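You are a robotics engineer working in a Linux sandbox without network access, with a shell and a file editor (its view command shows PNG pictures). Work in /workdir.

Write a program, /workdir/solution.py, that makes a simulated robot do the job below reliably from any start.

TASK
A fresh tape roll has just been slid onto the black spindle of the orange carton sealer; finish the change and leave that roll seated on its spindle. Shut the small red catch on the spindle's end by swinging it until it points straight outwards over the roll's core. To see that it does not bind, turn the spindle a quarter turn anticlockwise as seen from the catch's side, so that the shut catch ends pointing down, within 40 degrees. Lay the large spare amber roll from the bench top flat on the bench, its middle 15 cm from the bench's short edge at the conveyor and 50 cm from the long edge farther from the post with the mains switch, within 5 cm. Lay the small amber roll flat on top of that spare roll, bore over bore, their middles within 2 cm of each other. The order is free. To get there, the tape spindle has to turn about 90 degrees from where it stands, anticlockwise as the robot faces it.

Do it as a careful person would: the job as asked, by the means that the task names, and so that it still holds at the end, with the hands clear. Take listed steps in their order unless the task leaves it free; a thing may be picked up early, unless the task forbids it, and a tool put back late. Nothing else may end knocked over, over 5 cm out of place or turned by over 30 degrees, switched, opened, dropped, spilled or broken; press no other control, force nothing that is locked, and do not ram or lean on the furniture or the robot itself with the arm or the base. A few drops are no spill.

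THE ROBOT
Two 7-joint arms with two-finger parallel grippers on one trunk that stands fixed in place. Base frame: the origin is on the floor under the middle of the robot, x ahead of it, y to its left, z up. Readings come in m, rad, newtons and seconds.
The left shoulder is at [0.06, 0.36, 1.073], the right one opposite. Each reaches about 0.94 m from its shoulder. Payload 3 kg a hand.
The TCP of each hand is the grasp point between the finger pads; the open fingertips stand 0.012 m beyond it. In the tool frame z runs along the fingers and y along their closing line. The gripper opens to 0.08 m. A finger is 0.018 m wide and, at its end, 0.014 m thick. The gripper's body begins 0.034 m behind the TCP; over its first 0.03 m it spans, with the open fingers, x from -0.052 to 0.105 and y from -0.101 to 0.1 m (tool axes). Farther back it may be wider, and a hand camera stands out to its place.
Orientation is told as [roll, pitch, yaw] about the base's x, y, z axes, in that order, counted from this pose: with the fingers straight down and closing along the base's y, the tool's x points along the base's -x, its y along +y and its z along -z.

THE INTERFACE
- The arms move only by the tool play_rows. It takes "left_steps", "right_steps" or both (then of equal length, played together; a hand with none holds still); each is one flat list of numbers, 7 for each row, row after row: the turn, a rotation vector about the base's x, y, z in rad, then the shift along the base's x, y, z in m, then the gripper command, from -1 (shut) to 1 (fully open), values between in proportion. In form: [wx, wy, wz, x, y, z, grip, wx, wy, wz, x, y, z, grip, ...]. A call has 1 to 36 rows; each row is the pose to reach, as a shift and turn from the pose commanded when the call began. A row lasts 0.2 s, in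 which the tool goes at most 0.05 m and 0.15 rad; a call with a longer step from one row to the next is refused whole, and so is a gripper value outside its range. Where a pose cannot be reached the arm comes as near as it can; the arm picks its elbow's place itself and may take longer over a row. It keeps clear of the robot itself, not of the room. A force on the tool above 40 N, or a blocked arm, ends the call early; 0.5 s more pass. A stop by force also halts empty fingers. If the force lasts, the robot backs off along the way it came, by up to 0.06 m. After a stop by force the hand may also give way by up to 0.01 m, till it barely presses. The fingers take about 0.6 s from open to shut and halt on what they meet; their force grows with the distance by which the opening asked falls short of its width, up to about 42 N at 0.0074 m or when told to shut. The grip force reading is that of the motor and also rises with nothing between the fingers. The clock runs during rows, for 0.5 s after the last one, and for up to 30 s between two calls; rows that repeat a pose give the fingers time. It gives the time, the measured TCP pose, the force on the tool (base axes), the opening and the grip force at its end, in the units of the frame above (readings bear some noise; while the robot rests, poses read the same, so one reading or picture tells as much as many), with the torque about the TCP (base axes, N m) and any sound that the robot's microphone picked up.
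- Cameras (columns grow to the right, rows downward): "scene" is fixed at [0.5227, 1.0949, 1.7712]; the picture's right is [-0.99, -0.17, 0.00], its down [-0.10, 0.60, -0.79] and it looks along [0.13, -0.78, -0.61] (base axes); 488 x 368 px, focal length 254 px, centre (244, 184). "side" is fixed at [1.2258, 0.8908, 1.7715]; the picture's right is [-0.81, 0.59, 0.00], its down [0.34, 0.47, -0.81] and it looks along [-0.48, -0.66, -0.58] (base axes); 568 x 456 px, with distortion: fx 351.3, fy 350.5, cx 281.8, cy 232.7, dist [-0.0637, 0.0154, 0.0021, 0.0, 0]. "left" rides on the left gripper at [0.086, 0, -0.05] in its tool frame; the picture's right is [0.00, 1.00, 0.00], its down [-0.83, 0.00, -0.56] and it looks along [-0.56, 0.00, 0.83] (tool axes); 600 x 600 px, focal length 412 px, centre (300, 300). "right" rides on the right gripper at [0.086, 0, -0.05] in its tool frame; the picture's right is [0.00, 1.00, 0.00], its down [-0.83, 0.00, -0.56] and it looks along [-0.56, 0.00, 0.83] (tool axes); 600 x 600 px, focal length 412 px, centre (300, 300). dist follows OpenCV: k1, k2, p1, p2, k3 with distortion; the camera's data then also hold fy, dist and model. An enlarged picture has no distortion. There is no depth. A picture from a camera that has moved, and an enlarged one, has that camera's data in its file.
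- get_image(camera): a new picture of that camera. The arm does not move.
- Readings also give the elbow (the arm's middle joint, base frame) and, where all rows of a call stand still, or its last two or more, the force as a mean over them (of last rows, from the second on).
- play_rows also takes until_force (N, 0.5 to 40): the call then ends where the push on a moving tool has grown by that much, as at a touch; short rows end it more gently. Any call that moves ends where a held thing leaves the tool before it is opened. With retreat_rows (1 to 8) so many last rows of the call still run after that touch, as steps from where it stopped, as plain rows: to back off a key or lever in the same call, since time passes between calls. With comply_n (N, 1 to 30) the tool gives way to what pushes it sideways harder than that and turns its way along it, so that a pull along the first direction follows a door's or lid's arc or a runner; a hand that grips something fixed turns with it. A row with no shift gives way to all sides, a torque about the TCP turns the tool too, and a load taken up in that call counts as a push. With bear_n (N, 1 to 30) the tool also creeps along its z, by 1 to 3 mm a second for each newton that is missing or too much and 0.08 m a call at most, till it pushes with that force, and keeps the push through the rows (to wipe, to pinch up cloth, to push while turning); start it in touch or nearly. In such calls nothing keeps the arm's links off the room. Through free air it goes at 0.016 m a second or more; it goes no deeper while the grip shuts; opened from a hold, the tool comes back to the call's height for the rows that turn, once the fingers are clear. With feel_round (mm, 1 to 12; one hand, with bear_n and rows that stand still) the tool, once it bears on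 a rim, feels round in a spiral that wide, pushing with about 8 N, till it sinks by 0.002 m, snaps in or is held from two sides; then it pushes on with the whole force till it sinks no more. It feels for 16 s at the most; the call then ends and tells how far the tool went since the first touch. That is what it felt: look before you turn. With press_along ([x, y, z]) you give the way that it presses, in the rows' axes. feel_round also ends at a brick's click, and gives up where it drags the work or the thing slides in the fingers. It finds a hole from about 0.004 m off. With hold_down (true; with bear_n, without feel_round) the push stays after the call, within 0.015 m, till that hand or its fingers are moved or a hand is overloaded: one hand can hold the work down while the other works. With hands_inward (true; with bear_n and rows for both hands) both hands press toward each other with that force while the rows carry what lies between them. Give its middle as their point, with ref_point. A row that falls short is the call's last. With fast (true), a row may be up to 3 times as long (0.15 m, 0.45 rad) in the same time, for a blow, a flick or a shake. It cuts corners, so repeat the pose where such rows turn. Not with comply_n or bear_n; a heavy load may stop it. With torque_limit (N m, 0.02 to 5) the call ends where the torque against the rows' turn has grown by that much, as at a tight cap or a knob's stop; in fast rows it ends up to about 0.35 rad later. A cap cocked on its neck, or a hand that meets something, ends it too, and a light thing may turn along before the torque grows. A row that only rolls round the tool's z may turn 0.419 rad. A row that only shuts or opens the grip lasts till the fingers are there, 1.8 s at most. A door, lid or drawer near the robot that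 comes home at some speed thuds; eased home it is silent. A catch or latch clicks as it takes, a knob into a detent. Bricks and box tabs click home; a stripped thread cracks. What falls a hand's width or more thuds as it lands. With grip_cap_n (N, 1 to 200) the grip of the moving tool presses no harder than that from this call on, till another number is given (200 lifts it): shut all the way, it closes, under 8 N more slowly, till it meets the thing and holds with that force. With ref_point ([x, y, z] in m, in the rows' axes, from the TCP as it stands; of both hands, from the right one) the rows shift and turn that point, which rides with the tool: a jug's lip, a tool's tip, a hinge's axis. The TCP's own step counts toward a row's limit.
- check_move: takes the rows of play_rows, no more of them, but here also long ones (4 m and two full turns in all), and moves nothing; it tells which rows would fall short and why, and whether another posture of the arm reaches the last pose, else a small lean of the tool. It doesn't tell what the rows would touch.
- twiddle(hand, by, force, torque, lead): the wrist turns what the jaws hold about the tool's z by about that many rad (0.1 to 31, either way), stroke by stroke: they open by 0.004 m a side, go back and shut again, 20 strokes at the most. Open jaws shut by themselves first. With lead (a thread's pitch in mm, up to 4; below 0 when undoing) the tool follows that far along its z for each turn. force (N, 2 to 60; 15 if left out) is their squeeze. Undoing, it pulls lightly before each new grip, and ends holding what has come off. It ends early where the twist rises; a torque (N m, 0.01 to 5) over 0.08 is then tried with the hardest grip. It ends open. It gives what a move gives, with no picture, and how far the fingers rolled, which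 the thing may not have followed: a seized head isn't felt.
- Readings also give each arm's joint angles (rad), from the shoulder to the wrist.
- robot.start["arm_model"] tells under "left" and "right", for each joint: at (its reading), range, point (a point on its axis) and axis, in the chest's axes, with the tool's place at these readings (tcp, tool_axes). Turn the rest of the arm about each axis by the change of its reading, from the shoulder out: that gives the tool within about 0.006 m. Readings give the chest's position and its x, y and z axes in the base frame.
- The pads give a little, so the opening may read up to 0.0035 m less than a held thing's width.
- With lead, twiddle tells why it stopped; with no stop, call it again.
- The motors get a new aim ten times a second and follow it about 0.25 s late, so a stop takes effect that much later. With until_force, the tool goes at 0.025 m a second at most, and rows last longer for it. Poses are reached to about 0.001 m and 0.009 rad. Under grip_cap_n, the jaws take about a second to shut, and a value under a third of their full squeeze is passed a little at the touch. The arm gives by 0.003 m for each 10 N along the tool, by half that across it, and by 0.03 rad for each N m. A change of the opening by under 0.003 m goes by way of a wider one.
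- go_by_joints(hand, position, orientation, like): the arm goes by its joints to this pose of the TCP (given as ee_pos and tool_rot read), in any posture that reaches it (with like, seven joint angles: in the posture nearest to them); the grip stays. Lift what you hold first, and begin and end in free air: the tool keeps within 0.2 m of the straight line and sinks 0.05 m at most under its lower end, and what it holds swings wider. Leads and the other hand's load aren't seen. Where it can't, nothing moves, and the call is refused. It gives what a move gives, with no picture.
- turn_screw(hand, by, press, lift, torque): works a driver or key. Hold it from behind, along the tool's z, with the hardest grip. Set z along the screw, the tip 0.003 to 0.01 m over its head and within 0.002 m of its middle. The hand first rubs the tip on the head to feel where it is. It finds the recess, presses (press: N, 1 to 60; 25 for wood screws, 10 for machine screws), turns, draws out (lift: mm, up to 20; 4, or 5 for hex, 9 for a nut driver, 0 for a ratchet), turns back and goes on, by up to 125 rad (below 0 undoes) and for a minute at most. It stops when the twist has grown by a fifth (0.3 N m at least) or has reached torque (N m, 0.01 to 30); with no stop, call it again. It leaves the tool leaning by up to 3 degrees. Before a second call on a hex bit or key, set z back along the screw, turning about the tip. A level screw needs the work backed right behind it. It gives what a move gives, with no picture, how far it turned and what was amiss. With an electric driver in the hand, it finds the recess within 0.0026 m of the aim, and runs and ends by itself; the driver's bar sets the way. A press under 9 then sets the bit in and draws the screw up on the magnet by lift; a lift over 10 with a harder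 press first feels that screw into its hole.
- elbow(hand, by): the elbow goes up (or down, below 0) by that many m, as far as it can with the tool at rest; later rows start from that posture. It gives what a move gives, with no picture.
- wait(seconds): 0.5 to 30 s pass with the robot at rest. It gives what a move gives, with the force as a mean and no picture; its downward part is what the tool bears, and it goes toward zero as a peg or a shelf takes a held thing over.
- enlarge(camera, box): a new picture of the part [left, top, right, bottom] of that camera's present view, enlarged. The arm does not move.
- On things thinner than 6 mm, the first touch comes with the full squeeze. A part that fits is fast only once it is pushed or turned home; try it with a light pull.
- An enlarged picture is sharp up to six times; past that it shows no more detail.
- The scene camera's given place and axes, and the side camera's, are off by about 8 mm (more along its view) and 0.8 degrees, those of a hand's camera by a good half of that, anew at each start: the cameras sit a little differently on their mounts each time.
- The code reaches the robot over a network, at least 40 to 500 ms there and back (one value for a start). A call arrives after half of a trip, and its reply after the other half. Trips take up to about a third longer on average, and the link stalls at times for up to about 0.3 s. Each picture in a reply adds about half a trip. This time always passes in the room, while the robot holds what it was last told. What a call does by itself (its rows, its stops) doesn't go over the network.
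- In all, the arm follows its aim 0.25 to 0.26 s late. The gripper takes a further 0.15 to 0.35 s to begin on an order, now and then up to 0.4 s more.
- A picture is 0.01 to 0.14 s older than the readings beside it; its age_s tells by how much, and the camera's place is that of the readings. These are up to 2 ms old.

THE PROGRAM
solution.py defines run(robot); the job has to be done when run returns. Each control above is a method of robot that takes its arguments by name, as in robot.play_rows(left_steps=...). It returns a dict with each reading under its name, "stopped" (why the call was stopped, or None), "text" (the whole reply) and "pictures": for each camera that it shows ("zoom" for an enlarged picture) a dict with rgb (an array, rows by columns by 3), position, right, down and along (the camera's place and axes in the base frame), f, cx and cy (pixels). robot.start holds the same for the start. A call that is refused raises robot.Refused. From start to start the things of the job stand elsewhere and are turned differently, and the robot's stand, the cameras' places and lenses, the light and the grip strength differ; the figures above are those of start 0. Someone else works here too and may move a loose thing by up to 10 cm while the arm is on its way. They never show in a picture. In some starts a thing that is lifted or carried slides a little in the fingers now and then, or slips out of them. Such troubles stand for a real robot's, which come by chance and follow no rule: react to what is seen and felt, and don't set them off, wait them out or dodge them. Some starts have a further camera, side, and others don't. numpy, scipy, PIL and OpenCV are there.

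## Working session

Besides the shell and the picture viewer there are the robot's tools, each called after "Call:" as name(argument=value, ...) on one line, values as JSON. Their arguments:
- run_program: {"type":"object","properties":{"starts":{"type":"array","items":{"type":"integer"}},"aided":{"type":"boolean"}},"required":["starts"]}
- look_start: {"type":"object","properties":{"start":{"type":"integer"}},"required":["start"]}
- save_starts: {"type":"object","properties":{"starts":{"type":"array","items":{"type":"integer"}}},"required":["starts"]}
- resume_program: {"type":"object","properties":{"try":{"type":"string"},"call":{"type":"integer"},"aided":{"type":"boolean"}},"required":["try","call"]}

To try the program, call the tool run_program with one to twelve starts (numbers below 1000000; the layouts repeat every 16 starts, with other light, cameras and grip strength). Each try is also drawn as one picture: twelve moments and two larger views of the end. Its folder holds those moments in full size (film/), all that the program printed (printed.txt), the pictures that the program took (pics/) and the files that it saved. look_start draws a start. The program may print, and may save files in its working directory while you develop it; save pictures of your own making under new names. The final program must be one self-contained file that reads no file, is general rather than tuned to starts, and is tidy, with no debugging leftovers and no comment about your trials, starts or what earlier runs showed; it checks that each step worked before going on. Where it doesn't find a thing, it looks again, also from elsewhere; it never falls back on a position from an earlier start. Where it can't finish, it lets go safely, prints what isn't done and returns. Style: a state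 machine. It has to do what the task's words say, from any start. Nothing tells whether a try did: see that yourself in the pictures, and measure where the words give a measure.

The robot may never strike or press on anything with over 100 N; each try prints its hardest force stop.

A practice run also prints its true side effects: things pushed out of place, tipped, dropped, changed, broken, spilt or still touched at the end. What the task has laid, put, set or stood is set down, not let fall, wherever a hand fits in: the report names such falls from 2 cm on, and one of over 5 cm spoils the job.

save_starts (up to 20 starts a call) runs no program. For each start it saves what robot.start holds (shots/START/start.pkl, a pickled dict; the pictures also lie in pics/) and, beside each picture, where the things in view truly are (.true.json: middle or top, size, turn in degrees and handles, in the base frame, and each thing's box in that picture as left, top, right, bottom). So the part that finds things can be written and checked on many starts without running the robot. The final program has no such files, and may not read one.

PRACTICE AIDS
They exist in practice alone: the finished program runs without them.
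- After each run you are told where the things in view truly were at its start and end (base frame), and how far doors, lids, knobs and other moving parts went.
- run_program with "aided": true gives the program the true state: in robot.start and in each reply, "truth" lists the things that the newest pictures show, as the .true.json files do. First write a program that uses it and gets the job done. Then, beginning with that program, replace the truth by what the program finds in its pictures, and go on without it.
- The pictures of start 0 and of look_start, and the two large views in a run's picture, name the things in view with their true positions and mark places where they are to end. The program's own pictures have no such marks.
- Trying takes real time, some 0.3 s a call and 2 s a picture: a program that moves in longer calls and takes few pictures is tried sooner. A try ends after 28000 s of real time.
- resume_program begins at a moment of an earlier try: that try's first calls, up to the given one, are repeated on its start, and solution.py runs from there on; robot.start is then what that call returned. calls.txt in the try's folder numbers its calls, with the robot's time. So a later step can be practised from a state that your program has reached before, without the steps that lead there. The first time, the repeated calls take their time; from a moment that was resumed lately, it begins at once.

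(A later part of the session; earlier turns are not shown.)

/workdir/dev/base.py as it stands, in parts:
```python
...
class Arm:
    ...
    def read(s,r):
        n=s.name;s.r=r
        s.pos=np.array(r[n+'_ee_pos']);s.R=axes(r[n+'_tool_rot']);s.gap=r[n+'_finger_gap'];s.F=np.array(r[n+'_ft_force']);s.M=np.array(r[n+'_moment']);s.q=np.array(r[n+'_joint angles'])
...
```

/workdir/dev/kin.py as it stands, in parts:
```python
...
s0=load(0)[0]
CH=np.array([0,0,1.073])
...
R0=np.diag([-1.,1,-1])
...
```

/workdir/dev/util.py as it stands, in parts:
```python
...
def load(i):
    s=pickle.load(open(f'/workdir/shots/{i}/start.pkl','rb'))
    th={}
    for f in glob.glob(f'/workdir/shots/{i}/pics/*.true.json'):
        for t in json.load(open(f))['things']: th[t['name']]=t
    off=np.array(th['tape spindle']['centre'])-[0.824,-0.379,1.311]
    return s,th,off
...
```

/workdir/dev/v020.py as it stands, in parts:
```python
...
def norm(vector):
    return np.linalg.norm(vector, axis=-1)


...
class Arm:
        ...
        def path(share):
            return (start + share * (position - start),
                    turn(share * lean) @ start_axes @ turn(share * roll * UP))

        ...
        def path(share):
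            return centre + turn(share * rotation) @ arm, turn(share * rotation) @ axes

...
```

```bash
cd /workdir; grep -v pic runs/021_start6484/log.txt | sed -E 's/ M \[[^]]*\]//' | cut -c1-200 | sed -n 36,90p; echo ...; grep -n -i -E "short|limit|reach" runs/021_start2000/replies.txt | head -5 | cut -c1-400
```

```text
      r 91.1 4 {} [0.8137, -0.3499, 1.3099] F [0.7, 0.2, 0.2] gap 0.006 q [2.051, -1.393, -1.267, 1.707, -2.599, 0.716, -0.442]  
      r 93.1 4 {} [0.8137, -0.3499, 1.3099] F [0.6, -0.4, 0.1] gap 0.0059 q [2.051, -1.391, -1.267, 1.707, -2.595, 0.717, -0.443]  
      r 94.2 2 {} [0.8137, -0.3499, 1.3099] F [0.5, 1.9, 0.3] gap 0.0059 q [2.049, -1.391, -1.267, 1.707, -2.595, 0.716, -0.443]  
      r 98.4 17 {'until_force': 18} [0.8138, -0.3793, 1.2819] F [-3.0, 4.2, 3.1] gap 0.0059 q [1.948, -0.841, -1.634, 1.63, -2.642, 0.386, -1.339]  
      r 100.7 4 {} [0.8138, -0.3793, 1.2819] F [0.6, 0.3, -0.7] gap 0.022 q [1.948, -0.84, -1.632, 1.632, -2.642, 0.387, -1.337]  
      r 102.3 4 {} [0.7549, -0.3804, 1.2799] F [0.0, 0.1, -0.4] gap 0.022 q [1.698, -0.791, -1.463, 1.869, -2.674, 0.435, -1.244]  
inspect
      r 105.3 11 {} [0.7303, -0.3722, 1.3147] F [-0.5, -0.6, -0.7] gap 0.08 q [1.627, -0.833, -1.361, 1.88, -2.831, 0.353, -2.005]  
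      r 110.2 19 {} [0.7313, -0.3869, 1.3161] F [0.1, -0.1, -1.0] gap 0.08 q [1.773, -1.391, -1.206, 2.035, -2.74, 0.826, -1.08]  
   = [ 0.849  -0.3795  1.3086] 272.4168364982563 5.5228245554585715
begin
      l 113.7 9 {} [0.4804, 0.5587, 1.3021] F [-0.2, -0.6, 0.5] gap 0.0798 q [-0.091, -0.302, -0.291, 1.796, -0.065, 1.592, -0.379]  
   = [('large', [0.7362, 0.4147, 0.7378], 0.5)] side None hold None 
measure_roll
      l 120.3 16 {} [0.6357, 0.4082, 1.0108] F [0.6, -0.2, 0.1] gap 0.0798 q [0.009, 0.152, -0.094, 2.037, 0.012, 0.956, 0.435]  
      l 123.8 12 {} [0.6341, 0.5514, 1.1063] F [0.1, 0.8, -0.7] gap 0.0798 q [-0.171, 0.244, -0.134, 1.637, -0.068, 1.403, -0.634]  
      l 127.4 12 {} [0.6959, 0.5744, 1.0103] F [0.0, 0.1, -0.5] gap 0.0798 q [-0.307, 0.426, -0.021, 1.639, 0.01, 1.077, -1.553]  
      l 132.1 18 {} [0.78, 0.434, 0.9711] F [0.3, 0.4, -0.2] gap 0.0798 q [-0.286, 0.56, 0.232, 1.593, -0.243, 0.843, -2.653]  
      l 134.8 8 {} [0.7398, 0.4986, 1.0555] F [-0.8, -0.3, -0.3] gap 0.0798 q [-0.237, 0.298, 0.079, 1.824, -0.429, 0.7, -2.236]  
   = [('large', [0.7342, 0.4217, 0.7399], 0.0)] side None hold None 
measure_bench
      l 142.8 29 {} [0.4793, 0.5604, 1.3032] F [0.4, -0.1, -0.7] gap 0.0798 q [-0.426, -0.291, -0.024, 1.801, 0.016, 1.583, -0.449]  
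   = [('large', [0.7339, 0.4213, 0.7399], 0.0), ('small', [0.6542, 0.6632, 0.7399], 0.0)] side None hold None 
choose_move
   = [('large', [0.7339, 0.4213, 0.7399], 0.0), ('small', [0.6542, 0.6632, 0.7399], 0.0)] side 135 hold None [[0.732, 0.444, 0.784], [0.93, 0.467, 0.784]]
approach
      l 150.9 29 {} [0.6838, 0.4713, 0.9713] F [-0.7, -1.1, -0.2] gap 0.0798 q [-0.164, 0.255, 0.003, 2.108, -0.576, 0.487, -2.035]  
      l 155.9 19 {'until_force': 8} [0.6837, 0.4706, 0.8825] F [-0.4, 0.4, -0.3] gap 0.0798 q [-0.117, 0.429, -0.073, 2.101, -0.733, 0.326, -1.868]  
      l 160.4 19 {'until_force': 8} [0.6837, 0.4718, 0.7967] F [0.2, 0.4, 0.3] gap 0.0798 q [-0.038, 0.635, -0.183, 2.032, -0.862, 0.187, -1.695]  
   = [('large', [0.7342, 0.4219, 0.7399], 0.0), ('small', [0.6542, 0.6632, 0.7399], 0.0)] side 135 hold None 
grip
      l 162.3 4 {'until_force': 5} [0.6842, 0.4723, 0.7826] F [0.8, 0.4, -0.1] gap 0.0798 q [-0.038, 0.67, -0.188, 2.012, -0.862, 0.173, -1.679]  
      l 164.6 8 {'until_force': 5} [0.684, 0.4715, 0.7509] F [0.4, 0.1, -0.5] gap 0.0798 q [0.009, 0.756, -0.244, 1.972, -0.904, 0.119, -1.613]  
      l 166.9 4 {} [0.684, 0.4716, 0.751] F [-0.3, -0.8, 0.1] gap 0.0721 q [0.009, 0.756, -0.244, 1.972, -0.904, 0.119, -1.613]  
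      l 168.9 4 {} [0.6837, 0.472, 0.751] F [-0.1, -0.1, -0.2] gap 0.0689 q [0.007, 0.756, -0.243, 1.972, -0.904, 0.119, -1.614]  
      l 170.8 4 {} [0.6836, 0.4719, 0.751] F [0.4, 2.9, 0.5] gap 0.0688 q [0.009, 0.756, -0.244, 1.974, -0.904, 0.119, -1.613]  
      l 172.0 2 {} [0.6836, 0.4719, 0.751] F [-2.7, -0.1, 1.1] gap 0.0688 q [0.007, 0.756, -0.243, 1.972, -0.904, 0.119, -1.613]  
   = [('large', [0.7338, 0.422, 0.7399], 0.1), ('small', [0.6542, 0.6632, 0.7399], 0.0)] side 135 hold [0. 0. 0.] 
carry
      l 174.9 5 {'until_force': 25} [0.6845, 0.4711, 0.7705] F [-0.2, -0.7, -11.8] gap 0.0684 q [-0.028, 0.702, -0.199, 1.997, -0.881, 0.159, -1.662]  
   = [('large', [0.7352, 0.4206, 0.7597], 0.3), ('small', [0.6542, 0.6632, 0.7399], 0.0)] side 135 hold [ 0.3  0.8 -0.3] 
carry
      l 176.9 3 {'until_force': 25} [0.6839, 0.4705, 0.7723] F [-0.1, 0.4, -11.8] gap 0.0684 q [-0.288, 0.688, 0.077, 1.986, -0.693, 0.269, -1.93]  
   = [('large', [0.7355, 0.4199, 0.7602], 0.3), ('small', [0.6542, 0.6632, 0.7399], 0.0)] side 135 hold [-2.4  1.7  2.7] 
carry
      l 178.7 3 {'until_force': 25} [0.6836, 0.47, 0.7737] F [0.6, 0.5, -12.6] gap 0.0684 q [-0.445, 0.707, 0.246, 1.957, -0.56, 0.375, -2.107]  
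   = [('large', [0.7352, 0.4188, 0.7603], 0.3), ('small', [0.6542, 0.6632, 0.7399], 0.0)] side 135 hold [-4.3  2.2  5. ] 
carry
      l 181.3 7 {'until_force': 10} [0.6803, 0.4953, 0.7744] F [-0.8, 0.1, -13.6] gap 0.0684 q [-0.497, 0.71, 0.26, 1.948, -0.55, 0.387, -2.162]  
   = [('large', [0.7316, 0.4442, 0.7605], 0.1), ('small', [0.6542, 0.6632, 0.7399], 0.0)] side 135 hold [-4.4  2.   5.3] 
carry
      l 186.6 21 {'until_force': 10} [0.7793, 0.5067, 0.7746] F [0.2, 0.1, -12.5] gap 0.0684 q [-0.447, 0.946, 0.298, 1.494, -0.49, 0.613, -2.251]  
      l 191.9 21 {'until_force': 10} [0.8731, 0.5179, 0.7744] F [0.3, 0.5, -12.4] gap 0.0684 q [-0.237, 1.573, 0.333, 0.29, -0.417, 1.14, -2.47]  
   = [('large', [0.9244, 0.4674, 0.76], 0.4), ('small', [0.6542, 0.6632, 0.7399], 0.0)] side 135 hold [-4.   1.6  5.5] 
carry
...
1152:left hand out of reach, approached as far as the arm can: row 4 (row 4: joint 5, 6 at its end (1 is at the shoulder); short by 0.006 m and 0.0 rad)
1240:left hand out of reach, approached as far as the arm can: row 10 (row 10: joint 5, 6 at its end (1 is at the shoulder); short by 0.004 m and 0.0 rad)
1262:left hand out of reach, approached as far as the arm can: row 4 (row 4: joint 5, 6 at its end (1 is at the shoulder); short by 0.006 m and 0.0 rad)
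1284:left hand out of reach, approached as far as the arm can: row 2 (row 2: joint 5, 6 at its end (1 is at the shoulder); short by 0.003 m and 0.0 rad)
1306:left hand out of reach, approached as far as the arm can: row 2 (row 2: joint 5, 6 at its end (1 is at the shoulder); short by 0.003 m and 0.0 rad)
```

```bash
cd /workdir; grep -v pic runs/021_start6484/log.txt | sed -E 's/ M \[[^]]*\]//' | cut -c1-200 | sed -n 90,112p; echo ...;  grep -v pic runs/021_start6484/log.txt | sed -E 's/ M \[[^]]*\]//' | cut -c1-200 | grep -n -A14 set_down | head -40; grep -n -i -E "short|limit|reach" runs/021_start6484/replies.txt | cut -c1-300 | sed -n '1,3p;20,22p'; cat runs/021_start6484/printed.txt | head -5;  cat runs/020_start6484/printed.txt | head -5
```

```text
carry
   = [('large', [0.9243, 0.4666, 0.7596], 0.5), ('small', [0.6542, 0.6632, 0.7399], 0.0)] side 135 hold [-4.7  2.   5.8] 
carry
      l 194.1 3 {'until_force': 10} [0.8737, 0.5172, 0.7729] F [6.8, -3.8, -18.3] gap 0.0684 q [-0.297, 1.466, 0.393, 0.504, -0.49, 1.066, -2.423]  
   = [('large', [0.9246, 0.4657, 0.7582], 0.4), ('small', [0.6542, 0.6632, 0.7399], 0.0)] side 135 hold [-4.7  2.1  5.6] 
carry
   = [('large', [0.9251, 0.4647, 0.7613], 0.2), ('small', [0.6542, 0.6632, 0.7399], 0.0)] side 135 hold [-4.9  3.   2.6] 
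carry
      l 196.1 3 {'until_force': 10} [0.873, 0.518, 0.7747] F [0.4, 0.0, -13.1] gap 0.0684 q [-0.33, 1.408, 0.405, 0.621, -0.515, 1.012, -2.396]  
   = [('large', [0.9235, 0.4673, 0.763], 0.7), ('small', [0.6542, 0.6632, 0.7399], 0.0)] side 135 hold [-4.3  1.1  3.1] 
carry
   = [('large', [0.9241, 0.4667, 0.7606], 0.2), ('small', [0.6542, 0.6632, 0.7399], 0.0)] side 135 hold [-4.5  2.   5.7] 
carry
      l 198.3 3 {'until_force': 10} [0.873, 0.518, 0.7747] F [1.0, -0.1, -12.8] gap 0.0684 q [-0.33, 1.408, 0.405, 0.621, -0.515, 1.012, -2.396]  
   = [('large', [0.9241, 0.4667, 0.7605], 0.2), ('small', [0.6542, 0.6632, 0.7399], 0.0)] side 135 hold [-4.5  2.   5.7] 
carry
   = [('large', [0.9242, 0.4667, 0.7605], 0.2), ('small', [0.6542, 0.6632, 0.7399], 0.0)] side 135 hold [-4.5  2.   5.7] 
carry
      l 200.2 3 {'until_force': 10} [0.8724, 0.5186, 0.7737] F [0.2, 0.5, -13.4] gap 0.0684 q [-0.335, 1.4, 0.405, 0.641, -0.517, 1.002, -2.393]  
   = [('large', [0.9236, 0.4673, 0.7595], 0.2), ('small', [0.6542, 0.6632, 0.7399], 0.0)] side 135 hold [-4.5  2.   5.7] 
carry
   = [('large', [0.9236, 0.4672, 0.7598], 0.2), ('small', [0.6542, 0.6632, 0.7399], 0.0)] side 135 hold [-4.5  2.1  5.5] 
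carry
...
257:set_down
258-      l 262.1 21 {'until_force': 7.3} [0.8762, 0.5166, 0.7748] F [-0.1, 0.0, -12.6] gap 0.0684 q [-0.454, 1.545, 0.948, 0.557, -1.098, 1.121, -2.309]  
259-   SETBACK the left arm does not reach its aim
260-   = [('large', [0.9275, 0.4661, 0.7616], 0.6), ('small', [0.6542, 0.6632, 0.7399], 0.0)] side 135 hold [-4.   1.4  5.5] 
261-recover
262-      l 264.2 21 {'until_force': 7.779999999999999} [0.8701, 0.5167, 0.7545] F [0.6, 0.7, -12.9] gap 0.0685 q [-0.312, 1.698, 1.136, 0.239, -1.25, 1.178, -2.417] stopped in row 7 (left hand): the forc
263-      l 265.5 2 {} [0.8702, 0.5161, 0.7544] F [1.7, 0.1, -7.2] gap 0.0684 q [-0.312, 1.698, 1.136, 0.239, -1.248, 1.178, -2.419]  
264-      l 268.6 4 {} [0.8689, 0.5161, 0.7545] F [-0.7, -0.1, 0.1] gap 0.0802 q [-0.3, 1.703, 1.136, 0.218, -1.241, 1.182, -2.429]  
265-      l 271.8 12 {'until_force': 15} [0.8718, 0.5166, 0.8001] F [0.9, 0.0, -1.1] gap 0.0802 q [-0.253, 1.658, 1.134, 0.134, -1.211, 1.257, -2.468]  
266-      l 273.3 8 {} [0.8744, 0.5148, 0.8684] F [-0.2, 0.3, 0.2] gap 0.0802 q [-0.237, 1.585, 1.424, 0.099, -1.48, 1.374, -2.485]  
267-   SETBACK the left arm does not reach its aim
268-   = [('large', [0.9199, 0.4656, 0.7399], 0.0), ('small', [0.6542, 0.6632, 0.7399], 0.0)] side 135 hold None 
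269-recover
270-      l 276.5 12 {'until_force': 15} [0.8752, 0.5165, 0.918] F [0.1, -0.3, 0.4] gap 0.0802 q [-0.255, 1.511, 1.405, 0.127, -1.454, 1.442, -2.48]  
271-      l 277.8 3 {} [0.8752, 0.5169, 0.9633] F [-0.6, -0.2, 0.1] gap 0.0802 q [-0.3, 1.438, 1.391, 0.206, -1.428, 1.499, -2.45]  
1192:left hand out of reach, approached as far as the arm can: row 20 (row 20: the arm is stretched; short by 0.004 m and 0.0 rad)
1214:left hand out of reach, approached as far as the arm can: row 2 (row 2: the arm is stretched; short by 0.005 m and 0.0 rad)
1236:left hand out of reach, approached as far as the arm can: row 1 (row 1: the arm is stretched; short by 0.004 m and 0.0 rad)
1610:left hand out of reach, approached as far as the arm can: row 1 (row 1: the arm is stretched; short by 0.004 m and 0.0 rad)
1632:left hand out of reach, approached as far as the arm can: row 2 (row 2: the arm is stretched; short by 0.005 m and 0.0 rad)
1654:left hand out of reach, approached as far as the arm can: row 1 (row 1: the arm is stretched; short by 0.004 m and 0.0 rad)
set_down: the left arm does not reach its aim
recover: the left arm does not reach its aim
inspect: the left arm does not reach its aim
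inspect: the left arm does not reach its aim
inspect: the left arm does not reach its aim
carry: the left arm does not reach its aim
recover: the left arm does not reach its aim
inspect: the left arm does not reach its aim
inspect: the left arm does not reach its aim
inspect: the left arm does not reach its aim
```

```bash
cd /workdir; sed -n 1,75p dev/part1.py; cat dev/part1b.py | sed -n 1,40p; cat dev/util.py
```

```text
"""Finish the tape change at the carton sealer and stack the two spare rolls on the bench.

The right hand shuts the catch and turns the spindle; the left hand moves the rolls. Each hand
first works out how its camera sits on its mount, from several views of the same roll.
Lengths are in metres, angles in radians, places in the base frame.
"""
from collections import namedtuple
from copy import copy

import cv2
import numpy as np
from scipy.ndimage import map_coordinates
from scipy.optimize import least_squares
from scipy.spatial import cKDTree
from scipy.spatial.transform import Rotation

AHEAD, LEFT, UP = np.eye(3)
DEG = np.pi / 180

# The hand, in its tool frame.
FINGERS_DOWN = np.diag([-1.0, 1.0, -1.0])
CAMERA_PLACE = np.array([0.086, 0.0, -0.05])
CAMERA_AXES = np.array([[0.0, -0.827, -0.562], [1.0, 0.0, 0.0], [0.0, -0.562, 0.827]])
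MOUNT_DOUBT = np.array([0.005, 0.005, 0.005, 0.008, 0.008, 0.008])
FULL_GAP = 0.08
HAND_OUTLINE = np.array([(x, side * y, z) for side in (-1, 1) for x, y, z in (
    (0.03, 0.1, -0.05), (-0.03, 0.1, -0.09), (0.105, 0.03, -0.05), (-0.055, 0.04, -0.19))])

# The tape rolls: radius of the amber face, and the opening with which its wall is taken.
Roll = namedtuple("Roll", "name radius opening")
LARGE = Roll("large roll", 0.1042, 0.08)
SMALL = Roll("small roll", 0.0545, 0.042)
BORE_RADIUS = 0.0375
CORE_RADIUS = 0.0416
ROLL_WIDTH = 0.048
GRIP_DEPTH = 0.013

# The spindle and its catch. The catch is a bar with a fin on it: two boxes, each given by its
# spans along the catch, across it and out from the spindle's end, counted from the pivot.
ROLL_SAG = 0.002
SPINDLE_END = 0.014
PIVOT_RADIUS = 0.022
CATCH_BOXES = (((-0.005, 0.0257), (-0.004, 0.004), (0.001, 0.004)),
               ((-0.005, 0.0165), (-0.0016, 0.0016), (0.004, 0.0228)))
CATCH_ROUNDING = 0.001
FIN_MIDDLE = 0.006
FIN_GRIP_HEIGHT = 0.0205

# The job: the spare roll's distances from the short edge and the far long edge of the bench.
FROM_SHORT_EDGE = 0.15
FROM_FAR_EDGE = 0.50


def norm(vector):
    return np.linalg.norm(vector, axis=-1)


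def unit(vector):
    return vector / norm(vector)[..., None]


def turn(vector):
    """The rotation matrix of a rotation vector."""
    return Rotation.from_rotvec(vector).as_matrix()


def heading(angle):
    """The level direction at this angle from straight ahead."""
    return np.stack([np.cos(angle), np.sin(angle), 0 * angle], axis=-1)


def wrap(angle):
    return (angle + np.pi) % (2 * np.pi) - np.pi




# ------------------------------------------------------------------------------------- bench

class Bench(namedtuple("Bench", "corner axes depth clutter")):
    """The top's corner between its far and short edges, the directions from these two edges into
    the bench, the distance between the long edges, and points not seen to be bare."""

    @property
    def goal(self):
        """Where the middle of the large roll's upper face is to end."""
        return self.corner + [FROM_FAR_EDGE, FROM_SHORT_EDGE] @ self.axes + ROLL_WIDTH * UP

    def from_short_edge(self, points):
        return (points - self.corner) @ self.axes[1]

    def from_edges(self, points):
        far = (points - self.corner) @ self.axes[0]
        return np.minimum(np.minimum(far, self.depth - far), self.from_short_edge(points))

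    def from_clutter(self, points):
        return self.clutter.query(points[..., :2], distance_upper_bound=1.0)[0]


def bare_top(view, faces):
    """Masks of the smooth grey area of the picture around these rolls, and of the rolls."""
    shade = np.log(cv2.GaussianBlur(view.rgb.mean(axis=2), (0, 0), 1.0) + 25)
    smooth = (np.hypot(*np.gradient(shade)) < 0.016) & (view.saturation < 0.3) & (view.clear > 0)
    _, labels = cv2.connectedComponents(
        cv2.morphologyEx(smooth.astype(np.uint8), cv2.MORPH_OPEN, disc(11)))
    rolls = np.zeros(labels.shape, np.uint8)
    for face in faces:
        rim = face.centre + (face.roll.radius + 0.02) * spokes(UP, np.arange(0, 6.3, 0.1))
        outline = view.pixels(np.vstack([rim, rim - ROLL_WIDTH * UP]))
        cv2.fillConvexPoly(rolls, cv2.convexHull(outline.astype(np.int32)), 1)
    around = labels[(cv2.dilate(rolls, disc(31)) > 0) & (labels > 0)]
    top = labels == np.bincount(around, minlength=1).argmax()
    return cv2.dilate(top.astype(np.uint8), disc(7)), rolls


import pickle, json, glob, numpy as np, cv2
from PIL import Image
def load(i):
    s=pickle.load(open(f'/workdir/shots/{i}/start.pkl','rb'))
    th={}
    for f in glob.glob(f'/workdir/shots/{i}/pics/*.true.json'):
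        for t in json.load(open(f))['things']: th[t['name']]=t
    off=np.array(th['tape spindle']['centre'])-[0.824,-0.379,1.311]
    return s,th,off
def loadpic(path):
    c=json.load(open(path.replace('.png','.json')))
    c={k:(np.array(v) if isinstance(v,list) else v) for k,v in c.items()}
    c['rgb']=np.array(Image.open(path).convert('RGB'))
    return c
def ray(c,u,v):
    d=c['along']+c['right']*(u-c['cx'])/c['f']+c['down']*(v-c['cy'])/c['f']
    return d/np.linalg.norm(d)
def proj(c,P):
    d=np.asarray(P)-c['position']
    z=d@c['along']
    return np.stack([c['cx']+c['f']*(d@c['right'])/z,c['cy']+c['f']*(d@c['down'])/z],-1)
def hit(c,u,v,axis,val):
    d=ray(c,u,v); t=(val-c['position'][axis])/d[axis]
    return c['position']+t*d
def tri(obs):
    A=np.zeros((3,3));b=np.zeros(3)
    for o,d in obs:
        M=np.eye(3)-np.outer(d,d);A+=M;b+=M@o
    p=np.linalg.solve(A,b)
    return p,[np.linalg.norm(np.cross(p-o,d)) for o,d in obs]
```

```bash
cd /workdir; sed -n 1172,1196p runs/021_start6484/replies.txt | cut -c1-200; grep -v pic runs/021_start6484/log.txt | sed -E 's/ M \[[^]]*\]//' | cut -c1-200 | sed -n 272,290p
```

```text
right_tool_rot: [-1.737, 0.853, 1.356]
right_ft_force: [-0.7, -0.3, 0.6]
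right_moment: [-0.01, -0.01, 0.01]
right_finger_gap: 0.08
right_finger_force: 0.0
right_joint angles: [1.768, -1.377, -1.21, 2.033, -2.738, 0.82, -1.068]
right_elbow: [0.1946, -0.64, 1.1639]
left joints allow a turn about the tool's z of: [1.571, -5.061]
chest position: [0.0005, 0.0002, 1.0731]
chest axes: [[1.0, 0.0, -0.0004], [0.0, 1.0, -0.0002], [0.0004, 0.0002, 1.0]]
=====
time_s: 191.9
left_ee_pos: [0.8731, 0.5179, 0.7744]
left_tool_rot: [0.044, 0.164, -2.349]
left_ft_force: [0.3, 0.5, -12.4]
left_moment: [0.65, 0.63, 0.01]
left_finger_gap: 0.0684
left_finger_force: 32.9
left_joint angles: [-0.237, 1.573, 0.333, 0.29, -0.417, 1.14, -2.47]
left_elbow: [0.3733, 0.4085, 0.9943]
left hand out of reach, approached as far as the arm can: row 20 (row 20: the arm is stretched; short by 0.004 m and 0.0 rad)
right_ee_pos: [0.7319, -0.3861, 1.3155]
right_tool_rot: [-1.737, 0.853, 1.354]
right_ft_force: [0.0, -0.2, -0.4]
right_moment: [-0.01, -0.01, 0.04]
   = [('large', [0.9199, 0.4656, 0.7399], 0.0), ('small', [0.6542, 0.6632, 0.7399], 0.0)] side 135 hold None 
inspect
      l 279.1 11 {} [0.8694, 0.5249, 0.9875] F [0.8, -0.7, 0.6] gap 0.0802 q [-0.255, 1.419, 1.442, 0.117, -1.501, 1.524, -2.494]  
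   SETBACK the left arm does not reach its aim
   = [('large', [0.9199, 0.4656, 0.7399], 0.0), ('small', [0.6542, 0.6632, 0.7399], 0.0)] side 135 hold None 
recover
   = [('large', [0.9199, 0.4656, 0.7399], 0.0), ('small', [0.6542, 0.6632, 0.7399], 0.0)] side 135 hold None 
inspect
      l 280.0 10 {} [0.8679, 0.5276, 0.9988] F [0.2, 0.4, 0.0] gap 0.0802 q [-0.253, 1.403, 1.433, 0.112, -1.499, 1.534, -2.501]  
   SETBACK the left arm does not reach its aim
   = [('large', [0.9199, 0.4656, 0.7399], 0.0), ('small', [0.6542, 0.6632, 0.7399], 0.0)] side 135 hold None 
recover
   = [('large', [0.9199, 0.4656, 0.7399], 0.0), ('small', [0.6542, 0.6632, 0.7399], 0.0)] side 135 hold None 
inspect
      l 281.0 10 {} [0.8663, 0.5315, 1.0089] F [-0.5, 0.4, 0.9] gap 0.0802 q [-0.26, 1.388, 1.426, 0.119, -1.497, 1.545, -2.503]  
   SETBACK the left arm does not reach its aim
   = [('large', [0.9199, 0.4656, 0.7399], 0.0), ('small', [0.6542, 0.6632, 0.7399], 0.0)] side 135 hold None 
recover
   = [('large', [0.9199, 0.4656, 0.7399], 0.0), ('small', [0.6542, 0.6632, 0.7399], 0.0)] side 135 hold None 
```

```bash
cd /workdir; awk '/^grip/{f=1} f' runs/021_start6484/log.txt | sed -E 's/ M \[[^]]*\]//' | cut -c1-170 | sed -n 9,36p;  grep left_tool_rot runs/021_start6484/replies.txt | uniq | sed -n 18,36p; grep -E "left_finger_force" runs/021_start6484/replies.txt | sed -n 48,54p;  grep -E "left_finger_force" runs/021_start2000/replies.txt | sed -n 48,54p
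```

```text
   = [('large', [0.7338, 0.422, 0.7399], 0.1), ('small', [0.6542, 0.6632, 0.7399], 0.0)] side 135 hold [0. 0. 0.] 
carry
      pic [('spare', [0.733, 0.422, 0.74], 0), ('hand ', [0.654, 0.664, 0.74], 0)]
      l 174.9 5 {'until_force': 25} [0.6845, 0.4711, 0.7705] F [-0.2, -0.7, -11.8] gap 0.0684 q [-0.028, 0.702, -0.199, 1.997, -0.881, 0.159, -1.662]  
   = [('large', [0.7352, 0.4206, 0.7597], 0.3), ('small', [0.6542, 0.6632, 0.7399], 0.0)] side 135 hold [ 0.3  0.8 -0.3] 
carry
      pic [('spare', [0.736, 0.423, 0.756], 9), ('hand ', [0.654, 0.664, 0.74], 0)]
      l 176.9 3 {'until_force': 25} [0.6839, 0.4705, 0.7723] F [-0.1, 0.4, -11.8] gap 0.0684 q [-0.288, 0.688, 0.077, 1.986, -0.693, 0.269, -1.93]  
   = [('large', [0.7355, 0.4199, 0.7602], 0.3), ('small', [0.6542, 0.6632, 0.7399], 0.0)] side 135 hold [-2.4  1.7  2.7] 
carry
      pic [('spare', [0.735, 0.422, 0.757], 7), ('hand ', [0.654, 0.664, 0.74], 0)]
      l 178.7 3 {'until_force': 25} [0.6836, 0.47, 0.7737] F [0.6, 0.5, -12.6] gap 0.0684 q [-0.445, 0.707, 0.246, 1.957, -0.56, 0.375, -2.107]  
   = [('large', [0.7352, 0.4188, 0.7603], 0.3), ('small', [0.6542, 0.6632, 0.7399], 0.0)] side 135 hold [-4.3  2.2  5. ] 
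carry
      pic [('spare', [0.734, 0.419, 0.76], 0), ('hand ', [0.654, 0.664, 0.74], 0)]
      l 181.3 7 {'until_force': 10} [0.6803, 0.4953, 0.7744] F [-0.8, 0.1, -13.6] gap 0.0684 q [-0.497, 0.71, 0.26, 1.948, -0.55, 0.387, -2.162]  
   = [('large', [0.7316, 0.4442, 0.7605], 0.1), ('small', [0.6542, 0.6632, 0.7399], 0.0)] side 135 hold [-4.4  2.   5.3] 
carry
      pic [('spare', [0.73, 0.446, 0.76], 0), ('hand ', [0.654, 0.664, 0.74], 0)]
      l 186.6 21 {'until_force': 10} [0.7793, 0.5067, 0.7746] F [0.2, 0.1, -12.5] gap 0.0684 q [-0.447, 0.946, 0.298, 1.494, -0.49, 0.613, -2.251]  
      l 191.9 21 {'until_force': 10} [0.8731, 0.5179, 0.7744] F [0.3, 0.5, -12.4] gap 0.0684 q [-0.237, 1.573, 0.333, 0.29, -0.417, 1.14, -2.47]  
   = [('large', [0.9244, 0.4674, 0.76], 0.4), ('small', [0.6542, 0.6632, 0.7399], 0.0)] side 135 hold [-4.   1.6  5.5] 
carry
      pic [('spare', [0.923, 0.467, 0.759], 0), ('hand ', [0.654, 0.664, 0.74], 0)]
   = [('large', [0.9243, 0.4666, 0.7596], 0.5), ('small', [0.6542, 0.6632, 0.7399], 0.0)] side 135 hold [-4.7  2.   5.8] 
carry
      pic [('spare', [0.923, 0.467, 0.76], 0), ('hand ', [0.654, 0.664, 0.74], 0)]
      l 194.1 3 {'until_force': 10} [0.8737, 0.5172, 0.7729] F [6.8, -3.8, -18.3] gap 0.0684 q [-0.297, 1.466, 0.393, 0.504, -0.49, 1.066, -2.423]  
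left_tool_rot: [0.033, 0.283, -2.344]
left_tool_rot: [0.052, 0.166, -2.346]
left_tool_rot: [0.049, 0.159, -2.347]
left_tool_rot: [0.049, 0.157, -2.345]
left_tool_rot: [0.044, 0.164, -2.349]
left_tool_rot: [0.044, 0.152, -2.351]
left_tool_rot: [0.051, 0.159, -2.351]
left_tool_rot: [0.044, 0.157, -2.342]
left_tool_rot: [0.05, 0.154, -2.344]
left_tool_rot: [0.05, 0.155, -2.346]
left_tool_rot: [0.05, 0.154, -2.346]
left_tool_rot: [0.049, 0.159, -2.353]
left_tool_rot: [0.052, 0.155, -2.353]
left_tool_rot: [0.05, 0.152, -2.353]
left_tool_rot: [0.045, 0.152, -2.344]
left_tool_rot: [0.054, 0.161, -2.342]
left_tool_rot: [0.047, 0.154, -2.346]
left_tool_rot: [0.054, 0.159, -2.348]
left_tool_rot: [0.054, 0.159, -2.346]
left_finger_force: 11.3
left_finger_force: 34.3
left_finger_force: 34.3
left_finger_force: 33.2
left_finger_force: 33.3
left_finger_force: 33.1
left_finger_force: 33.2
left_finger_force: 6.5
left_finger_force: 23.0
left_finger_force: 22.2
left_finger_force: 22.5
left_finger_force: 22.7
left_finger_force: 22.5
left_finger_force: 22.6
```

```bash
cd /workdir/dev; cat > t9.py <<'EOF'
import re,ast,sys
from kin import *
np.set_printoptions(precision=2,suppress=True,linewidth=200)
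m=s0['arm_model']['left']; LO,HI=np.array(m['range']).T
AT=np.array(m['at']);PT=np.array(m['point']);AX=np.array(m['axis']);AX/=np.linalg.norm(AX,axis=1)[:,None]
def rot(ax,a):
    K=np.array([[0,-ax[2],ax[1]],[ax[2],0,-ax[0]],[-ax[1],ax[0],0]])
    return np.eye(3)+np.sin(a)*K+(1-np.cos(a))*K@K
TCP=np.array(m['tcp']);TA=np.array(m['tool_axes']).T
def fkj(q):
    R=np.eye(3);t=np.zeros(3);P=[];A=[]
    for a,p,ax,qq in zip(AT,PT,AX,q):
        P.append(R@p+t+CH);A.append(R@ax)
        Rj=rot(ax,qq-a); t=t+R@(p-Rj@p);R=R@Rj
    pos=R@TCP+t+CH;P=np.array(P);A=np.array(A)
    return pos,R@TA,np.vstack([np.cross(A,pos-P).T,A.T])
def step(q,pos,A,bias=0.0,rest=None,it=4):
    for _ in range(it):
        p,B,J=fkj(q)
        E=A@B.T; e=np.r_[pos-p,0.5*np.array([E[2,1]-E[1,2],E[0,2]-E[2,0],E[1,0]-E[0,1]])]
        Jp=J.T@np.linalg.inv(J@J.T+1e-4*np.eye(6))
        dq=Jp@e
        if bias: dq+=bias*(np.eye(7)-Jp@J)@(rest-q)
        q=np.clip(q+dq,LO,HI)
    return q
def parse(path):
    out=[]
    for blk in open(path).read().split('====='):
        g=lambda k:np.array(ast.literal_eval(re.search(k+r': (\[.*\])',blk).group(1)))
        if 'left_ee_pos' in blk:
            e=(g('left_ee_pos'),Rot.from_euler('xyz',g('left_tool_rot')).as_matrix()@R0,g('left_joint angles'),g('left_elbow'))
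            if not out or np.abs(e[2]-out[-1][2]).max()>0.03: out.append(e)
    return out
def glide(q,p0,A0,p1,A1,dq7,**k):
    ch=Rot.from_matrix(A0.T@A1).as_quat(); roll=(2*np.arctan2(ch[2],ch[3])+np.pi)%(2*np.pi)-np.pi
    roll=min((roll,roll-np.copysign(2*np.pi,roll)),key=lambda r:abs(q[6]-r+0.785))
    lean=Rot.from_matrix(A1@(A0@rot([0,0,1],roll)).T).as_rotvec()
    n=int(max(np.linalg.norm(p1-p0)/0.01,(abs(roll)+np.linalg.norm(lean))/0.05))+1
    for s in np.arange(1,n+1)/n:
        q=step(q,p0+s*(p1-p0),Rot.from_rotvec(s*lean).as_matrix()@A0@rot([0,0,1],s*roll),**k)
    return q
if __name__=='__main__':
  for run in ('2000','6484'):
    L=parse(f'../runs/021_start{run}/replies.txt')[:19]
    for a,b in zip(L,L[1:]):
        q=glide(a[2],a[0],a[1],b[0],b[1],0)
        print(b[0],b[2],'model-err',q-b[2],'elbow',b[3])
EOF
python3 t9.py
```

```text
[0.43 0.45 1.43] [-0.01 -0.32 -0.16  1.43 -0.05  2.02 -0.19] model-err [ 0. -0. -0.  0. -0. -0.  0.] elbow [0.04 0.37 1.4 ]
[0.48 0.56 1.3 ] [-0.07 -0.3  -0.31  1.79 -0.07  1.59 -0.37] model-err [ 0. -0. -0.  0. -0. -0.  0.] elbow [0.04 0.39 1.4 ]
[0.53 0.42 1.01] [-0.04 -0.14 -0.08  2.39 -0.02  0.89  0.42] model-err [ 0.01 -0.   -0.01  0.   -0.   -0.    0.  ] elbow [0.1  0.37 1.4 ]
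[0.53 0.56 1.11] [-0.11 -0.07 -0.25  2.02 -0.13  1.32 -0.67] model-err [ 0.  0. -0.  0. -0.  0. -0.] elbow [0.12 0.38 1.39]
[0.59 0.58 1.01] [-0.16  0.15 -0.24  2.04  0.04  0.96 -1.64] model-err [ 0.01  0.   -0.    0.   -0.    0.    0.  ] elbow [0.18 0.4  1.37]
[0.67 0.44 0.98] [-0.12  0.25 -0.01  2.04 -0.07  0.69 -2.78] model-err [ 0.01  0.   -0.01  0.    0.01  0.   -0.  ] elbow [0.22 0.38 1.36]
[0.64 0.51 1.06] [-0.1   0.01 -0.12  2.22 -0.42  0.58 -2.26] model-err [ 0.  0. -0. -0.  0.  0.  0.] elbow [0.14 0.38 1.39]
[0.48 0.56 1.3 ] [-0.32 -0.28 -0.11  1.79 -0.01  1.6  -0.42] model-err [-0.01 -0.    0.01  0.    0.   -0.   -0.  ] elbow [0.05 0.37 1.4 ]
[0.59 0.47 0.97] [-0.07  0.01 -0.15  2.44 -0.64  0.4  -1.99] model-err [-0.01 -0.    0.01  0.   -0.    0.    0.  ] elbow [0.14 0.38 1.39]
[0.58 0.47 0.88] [-0.04  0.23 -0.22  2.41 -0.93  0.21 -1.69] model-err [ 0.  0. -0.  0. -0. -0.  0.] elbow [0.21 0.38 1.36]
[0.58 0.47 0.8 ] [ 0.1   0.5  -0.4   2.29 -1.3   0.05 -1.26] model-err [ 0.01  0.   -0.01  0.    0.01 -0.   -0.  ] elbow [0.28 0.37 1.31]
[0.59 0.47 0.78] [ 0.11  0.54 -0.41  2.26 -1.31  0.04 -1.24] model-err [-0. -0.  0.  0.  0.  0. -0.] elbow [0.29 0.36 1.3 ]
[0.58 0.47 0.75] [ 0.23  0.68 -0.53  2.18 -1.47 -0.06 -1.  ] model-err [-0.03 -0.01  0.03 -0.   -0.02  0.02  0.  ] elbow [0.32 0.34 1.28]
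[0.58 0.47 0.77] [ 0.13  0.58 -0.44  2.25 -1.33 -0.01 -1.2 ] model-err [-0.    0.    0.    0.    0.01 -0.   -0.  ] elbow [0.3  0.37 1.3 ]
[0.59 0.5  0.77] [ 0.16  0.68 -0.54  2.04 -2.08 -0.17 -0.41] model-err [-0.06 -0.03  0.05  0.06  0.2   0.05 -0.24] elbow [0.32 0.36 1.27]
[0.71 0.51 0.77] [ 0.26  1.16 -0.78  1.28 -2.29 -0.6   0.15] model-err [ 0.06  0.05 -0.12  0.03  0.18  0.02 -0.1 ] elbow [0.38 0.34 1.15]
[0.72 0.51 0.77] [ 0.12  1.15 -0.54  1.11 -2.7  -0.59  0.46] model-err [ 0.11  0.06 -0.25  0.05  0.38  0.02 -0.23] elbow [0.38 0.36 1.14]
[0.72 0.51 0.75] [ 0.16  1.2  -0.63  1.13 -2.54 -0.57  0.36] model-err [-0.04 -0.02  0.09 -0.02 -0.15  0.01  0.1 ] elbow [0.38 0.36 1.13]
[0.42 0.45 1.43] [-0.03 -0.33 -0.14  1.44 -0.05  2.03 -0.19] model-err [-0. -0. -0.  0.  0. -0. -0.] elbow [0.04 0.37 1.4 ]
[0.48 0.56 1.3 ] [-0.09 -0.3  -0.29  1.8  -0.07  1.59 -0.38] model-err [ 0. -0. -0. -0. -0. -0.  0.] elbow [0.04 0.38 1.4 ]
[0.64 0.41 1.01] [ 0.01  0.15 -0.09  2.04  0.01  0.96  0.43] model-err [ 0.01  0.   -0.01 -0.    0.    0.   -0.  ] elbow [0.19 0.36 1.37]
[0.63 0.55 1.11] [-0.17  0.24 -0.13  1.64 -0.07  1.4  -0.63] model-err [ 0.  0. -0. -0. -0.  0. -0.] elbow [0.21 0.4  1.36]
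[0.7  0.57 1.01] [-0.31  0.43 -0.02  1.64  0.01  1.08 -1.55] model-err [ 0. -0. -0.  0.  0. -0. -0.] elbow [0.26 0.42 1.33]
[0.78 0.43 0.97] [-0.29  0.56  0.23  1.59 -0.24  0.84 -2.65] model-err [ 0.01  0.   -0.01 -0.    0.01  0.   -0.  ] elbow [0.29 0.41 1.3 ]
[0.74 0.5  1.06] [-0.24  0.3   0.08  1.82 -0.43  0.7  -2.24] model-err [ 0. -0. -0.  0.  0. -0. -0.] elbow [0.23 0.39 1.35]
[0.48 0.56 1.3 ] [-0.43 -0.29 -0.02  1.8   0.02  1.58 -0.45] model-err [-0.01 -0.    0.01  0.    0.   -0.   -0.  ] elbow [0.05 0.36 1.4 ]
[0.68 0.47 0.97] [-0.16  0.26  0.    2.11 -0.58  0.49 -2.04] model-err [-0.02  0.    0.02  0.   -0.01  0.    0.  ] elbow [0.22 0.38 1.36]
[0.68 0.47 0.88] [-0.12  0.43 -0.07  2.1  -0.73  0.33 -1.87] model-err [ 0.  0. -0.  0.  0. -0. -0.] elbow [0.27 0.39 1.33]
[0.68 0.47 0.8 ] [-0.04  0.64 -0.18  2.03 -0.86  0.19 -1.7 ] model-err [ 0.   -0.   -0.    0.    0.01 -0.   -0.01] elbow [0.31 0.38 1.28]
[0.68 0.47 0.78] [-0.04  0.67 -0.19  2.01 -0.86  0.17 -1.68] model-err [ 0.  0. -0.  0.  0. -0. -0.] elbow [0.32 0.39 1.27]
[0.68 0.47 0.75] [ 0.01  0.76 -0.24  1.97 -0.9   0.12 -1.61] model-err [ 0.  0. -0. -0.  0. -0. -0.] elbow [0.34 0.38 1.25]
[0.68 0.47 0.77] [-0.03  0.7  -0.2   2.   -0.88  0.16 -1.66] model-err [ 0.  0. -0. -0.  0. -0. -0.] elbow [0.33 0.38 1.26]
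[0.68 0.47 0.77] [-0.29  0.69  0.08  1.99 -0.69  0.27 -1.93] model-err [ 0.01  0.   -0.01  0.    0.01 -0.   -0.01] elbow [0.32 0.43 1.26]
[0.68 0.47 0.77] [-0.45  0.71  0.25  1.96 -0.56  0.38 -2.11] model-err [ 0. -0. -0. -0.  0. -0. -0.] elbow [0.31 0.45 1.26]
[0.68 0.5  0.77] [-0.5   0.71  0.26  1.95 -0.55  0.39 -2.16] model-err [ 0.  0. -0. -0.  0. -0. -0.] elbow [0.3  0.47 1.26]
[0.78 0.51 0.77] [-0.45  0.95  0.3   1.49 -0.49  0.61 -2.25] model-err [ 0.    0.   -0.   -0.    0.01 -0.   -0.  ] elbow [0.34 0.47 1.19]
```

```bash
cd /workdir; sed -n 40,77p dev/part1b.py; grep -n -E "^def |^class |^Face|    def " dev/part1.py; cat dev/build.sh; python3 - <<'EOF'
import sys; sys.path.insert(0,'dev')
from util import *
for i in range(16):
    s,th,off=load(i)
    print(i,off[:2].round(2),th['spare machine tape roll']['centre'][:2],th['hand tape roll']['centre'][:2])
print([(k,v.get('centre'),v.get('size')) for k,v in th.items()])
EOF
```

```text
def find_bench(view, faces):
    """Find the edges of the top that these rolls lie on, and what else stands there, or None."""
    top, rolls = bare_top(view, faces)
    base = faces[0].centre - ROLL_WIDTH * UP
    cell = 0.004
    ticks = np.arange(-0.5, 1.0, cell)
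    grid = base + np.stack(np.meshgrid(ticks, ticks, [0.0]), axis=-1)[:, :, 0]
    pixels = np.clip(view.pixels(grid), -9, 9999).astype(np.float32)
    top, rolls, clear = (cv2.remap(image, pixels, None, cv2.INTER_NEAREST)
                         for image in (top, rolls, view.clear))
    border = (top > cv2.erode(top, disc(3))) & (cv2.erode(clear - rolls, disc(9)) > 0)
    points = grid[border] - base

    def edge(way):
        """The length and the distance of the longest straight stretch of border that way."""
        offsets = np.sort(points @ way)
        offsets = offsets[offsets > 0.05]
        if len(offsets) == 0:
            return 0.0, 0.0
        counts = np.searchsorted(offsets, offsets + 3 * cell) - np.arange(len(offsets))
        return counts.max() * cell, offsets[counts.argmax() + counts.max() // 2]

    def edges(yaw):
        return np.array([edge(heading(yaw + side)) for side in (0, -np.pi / 2, np.pi)])

    yaws = np.arange(-20, 20.1, 0.5) * DEG
    lengths = np.array([edges(yaw)[:, 0].sum() for yaw in yaws])
    yaw = yaws[lengths > 0.97 * lengths.max()].mean() if lengths.max() else 0.0
    lengths, (far, short, near) = edges(yaw).T
    if lengths.min() < 0.2 or far + near < FROM_FAR_EDGE + LARGE.radius:
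        return None
    axes = heading(yaw + np.array([np.pi, np.pi / 2]))
    bench = Bench(base - [far, short] @ axes, axes, far + near, None)
    covered = (top == 0) & (rolls == 0) & (bench.from_edges(grid) > 0.04)
    _, labels, stats, _ = cv2.connectedComponentsWithStats(covered.astype(np.uint8))
    covered &= stats[labels, cv2.CC_STAT_AREA] * cell ** 2 > 0.008
    return bench._replace(clutter=cKDTree(grid[covered][:, :2]))
54:def norm(vector):
58:def unit(vector):
62:def turn(vector):
67:def heading(angle):
72:def wrap(angle):
76:def plane_axes(normal):
82:def spokes(normal, angles):
87:def sample(image, pixels):
91:def disc(size):
97:class View:
100:    def __init__(self, picture, gap, mount):
122:    def _clear_of_fingers(self, gap, mount):
134:    def set_mount(self, mount):
138:    def of_held_thing(self, position, axes):
145:    def pixels(self, points):
149:    def on_plane(self, pixels, point, normal):
158:Face = namedtuple("Face", "roll centre normal")
163:def face_edges(view, face, reach, parts=("rim", "core")):
192:def edge_errors(view, face, edges):
199:def agreement(view, face, edges):
204:def moved(face, change):
212:def fit_face(view, guess, freedoms, parts=("rim", "core"), reaches=(0.008, 0.004, 0.002)):
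228:def face_candidates(view, roll, point, normal, span, count=1):
256:def find_large_face(view, normal, points, span):
267:def calibrate(sightings):
274:    def place(values):
279:    def errors(values):
291:def find_spare_roll(view, near, span):
301:def find_small_roll(view, large):
316:def leaning_face(large, side, tilt, sunk):
325:def find_leaning_roll(view, large):
327:    def contrast(pose):
348:class Spindle(namedtuple("Spindle", "end normal angle opening")):
353:    def pivot(self):
357:    def catch_axes(self):
363:    def turn_left(self):
373:def catch_outline(view, end):
388:def find_catch(views, face):
396:    def errors(angles):
#!/bin/bash
cd /workdir/dev
cat part1.py part1b.py part2.py part3.py > ../solution.py
if [ "$1" = debug ]; then cat debug.py >> ../solution.py; echo "SKIP_SPINDLE = False" >> ../solution.py; fi
if [ "$1" = rolls ]; then cat debug.py >> ../solution.py; echo "SKIP_SPINDLE = True" >> ../solution.py; fi
cd ..; python3 -c "import solution"
0 [0. 0.] [0.635, 0.425] [0.666, 0.633]
1 [0.05 0.  ] [0.66, 0.408] [0.694, 0.685]
2 [ 0.   -0.05] [0.683, 0.355] [0.594, 0.567]
3 [ 0.   -0.05] [0.644, 0.413] [0.691, 0.655]
4 [0.05 0.  ] [0.733, 0.422] [0.654, 0.664]
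5 [ 0.   -0.05] [0.751, 0.445] [0.628, 0.674]
6 [ 0.05 -0.05] [0.694, 0.502] [0.708, 0.752]
7 [ 0.   -0.05] [0.681, 0.453] [0.665, 0.735]
8 [ 0.   -0.05] [0.66, 0.484] [0.613, 0.731]
9 [ 0.   -0.05] [0.658, 0.377] [0.589, 0.58]
10 [0. 0.] [0.722, 0.446] [0.76, 0.713]
11 [ 0.   -0.05] [0.712, 0.459] [0.611, 0.708]
12 [ 0.   -0.05] [0.633, 0.437] [0.614, 0.685]
13 [ 0.   -0.05] [0.721, 0.423] [0.758, 0.695]
14 [ 0.   -0.05] [0.595, 0.398] [0.576, 0.666]
15 [ 0.   -0.05] [0.612, 0.368] [0.539, 0.618]
[('tape roll catch', [0.775, -0.409, 1.318], None), ('tape spindle', [0.824, -0.429, 1.311], None), ('spare machine tape roll', [0.612, 0.368, 0.74], [0.21, 0.21, 0.048]), ('hand tape roll', [0.539, 0.618, 0.74], [0.11, 0.11, 0.048]), ('mains isolator', [0.267, 0.02, 1.125], None)]
```

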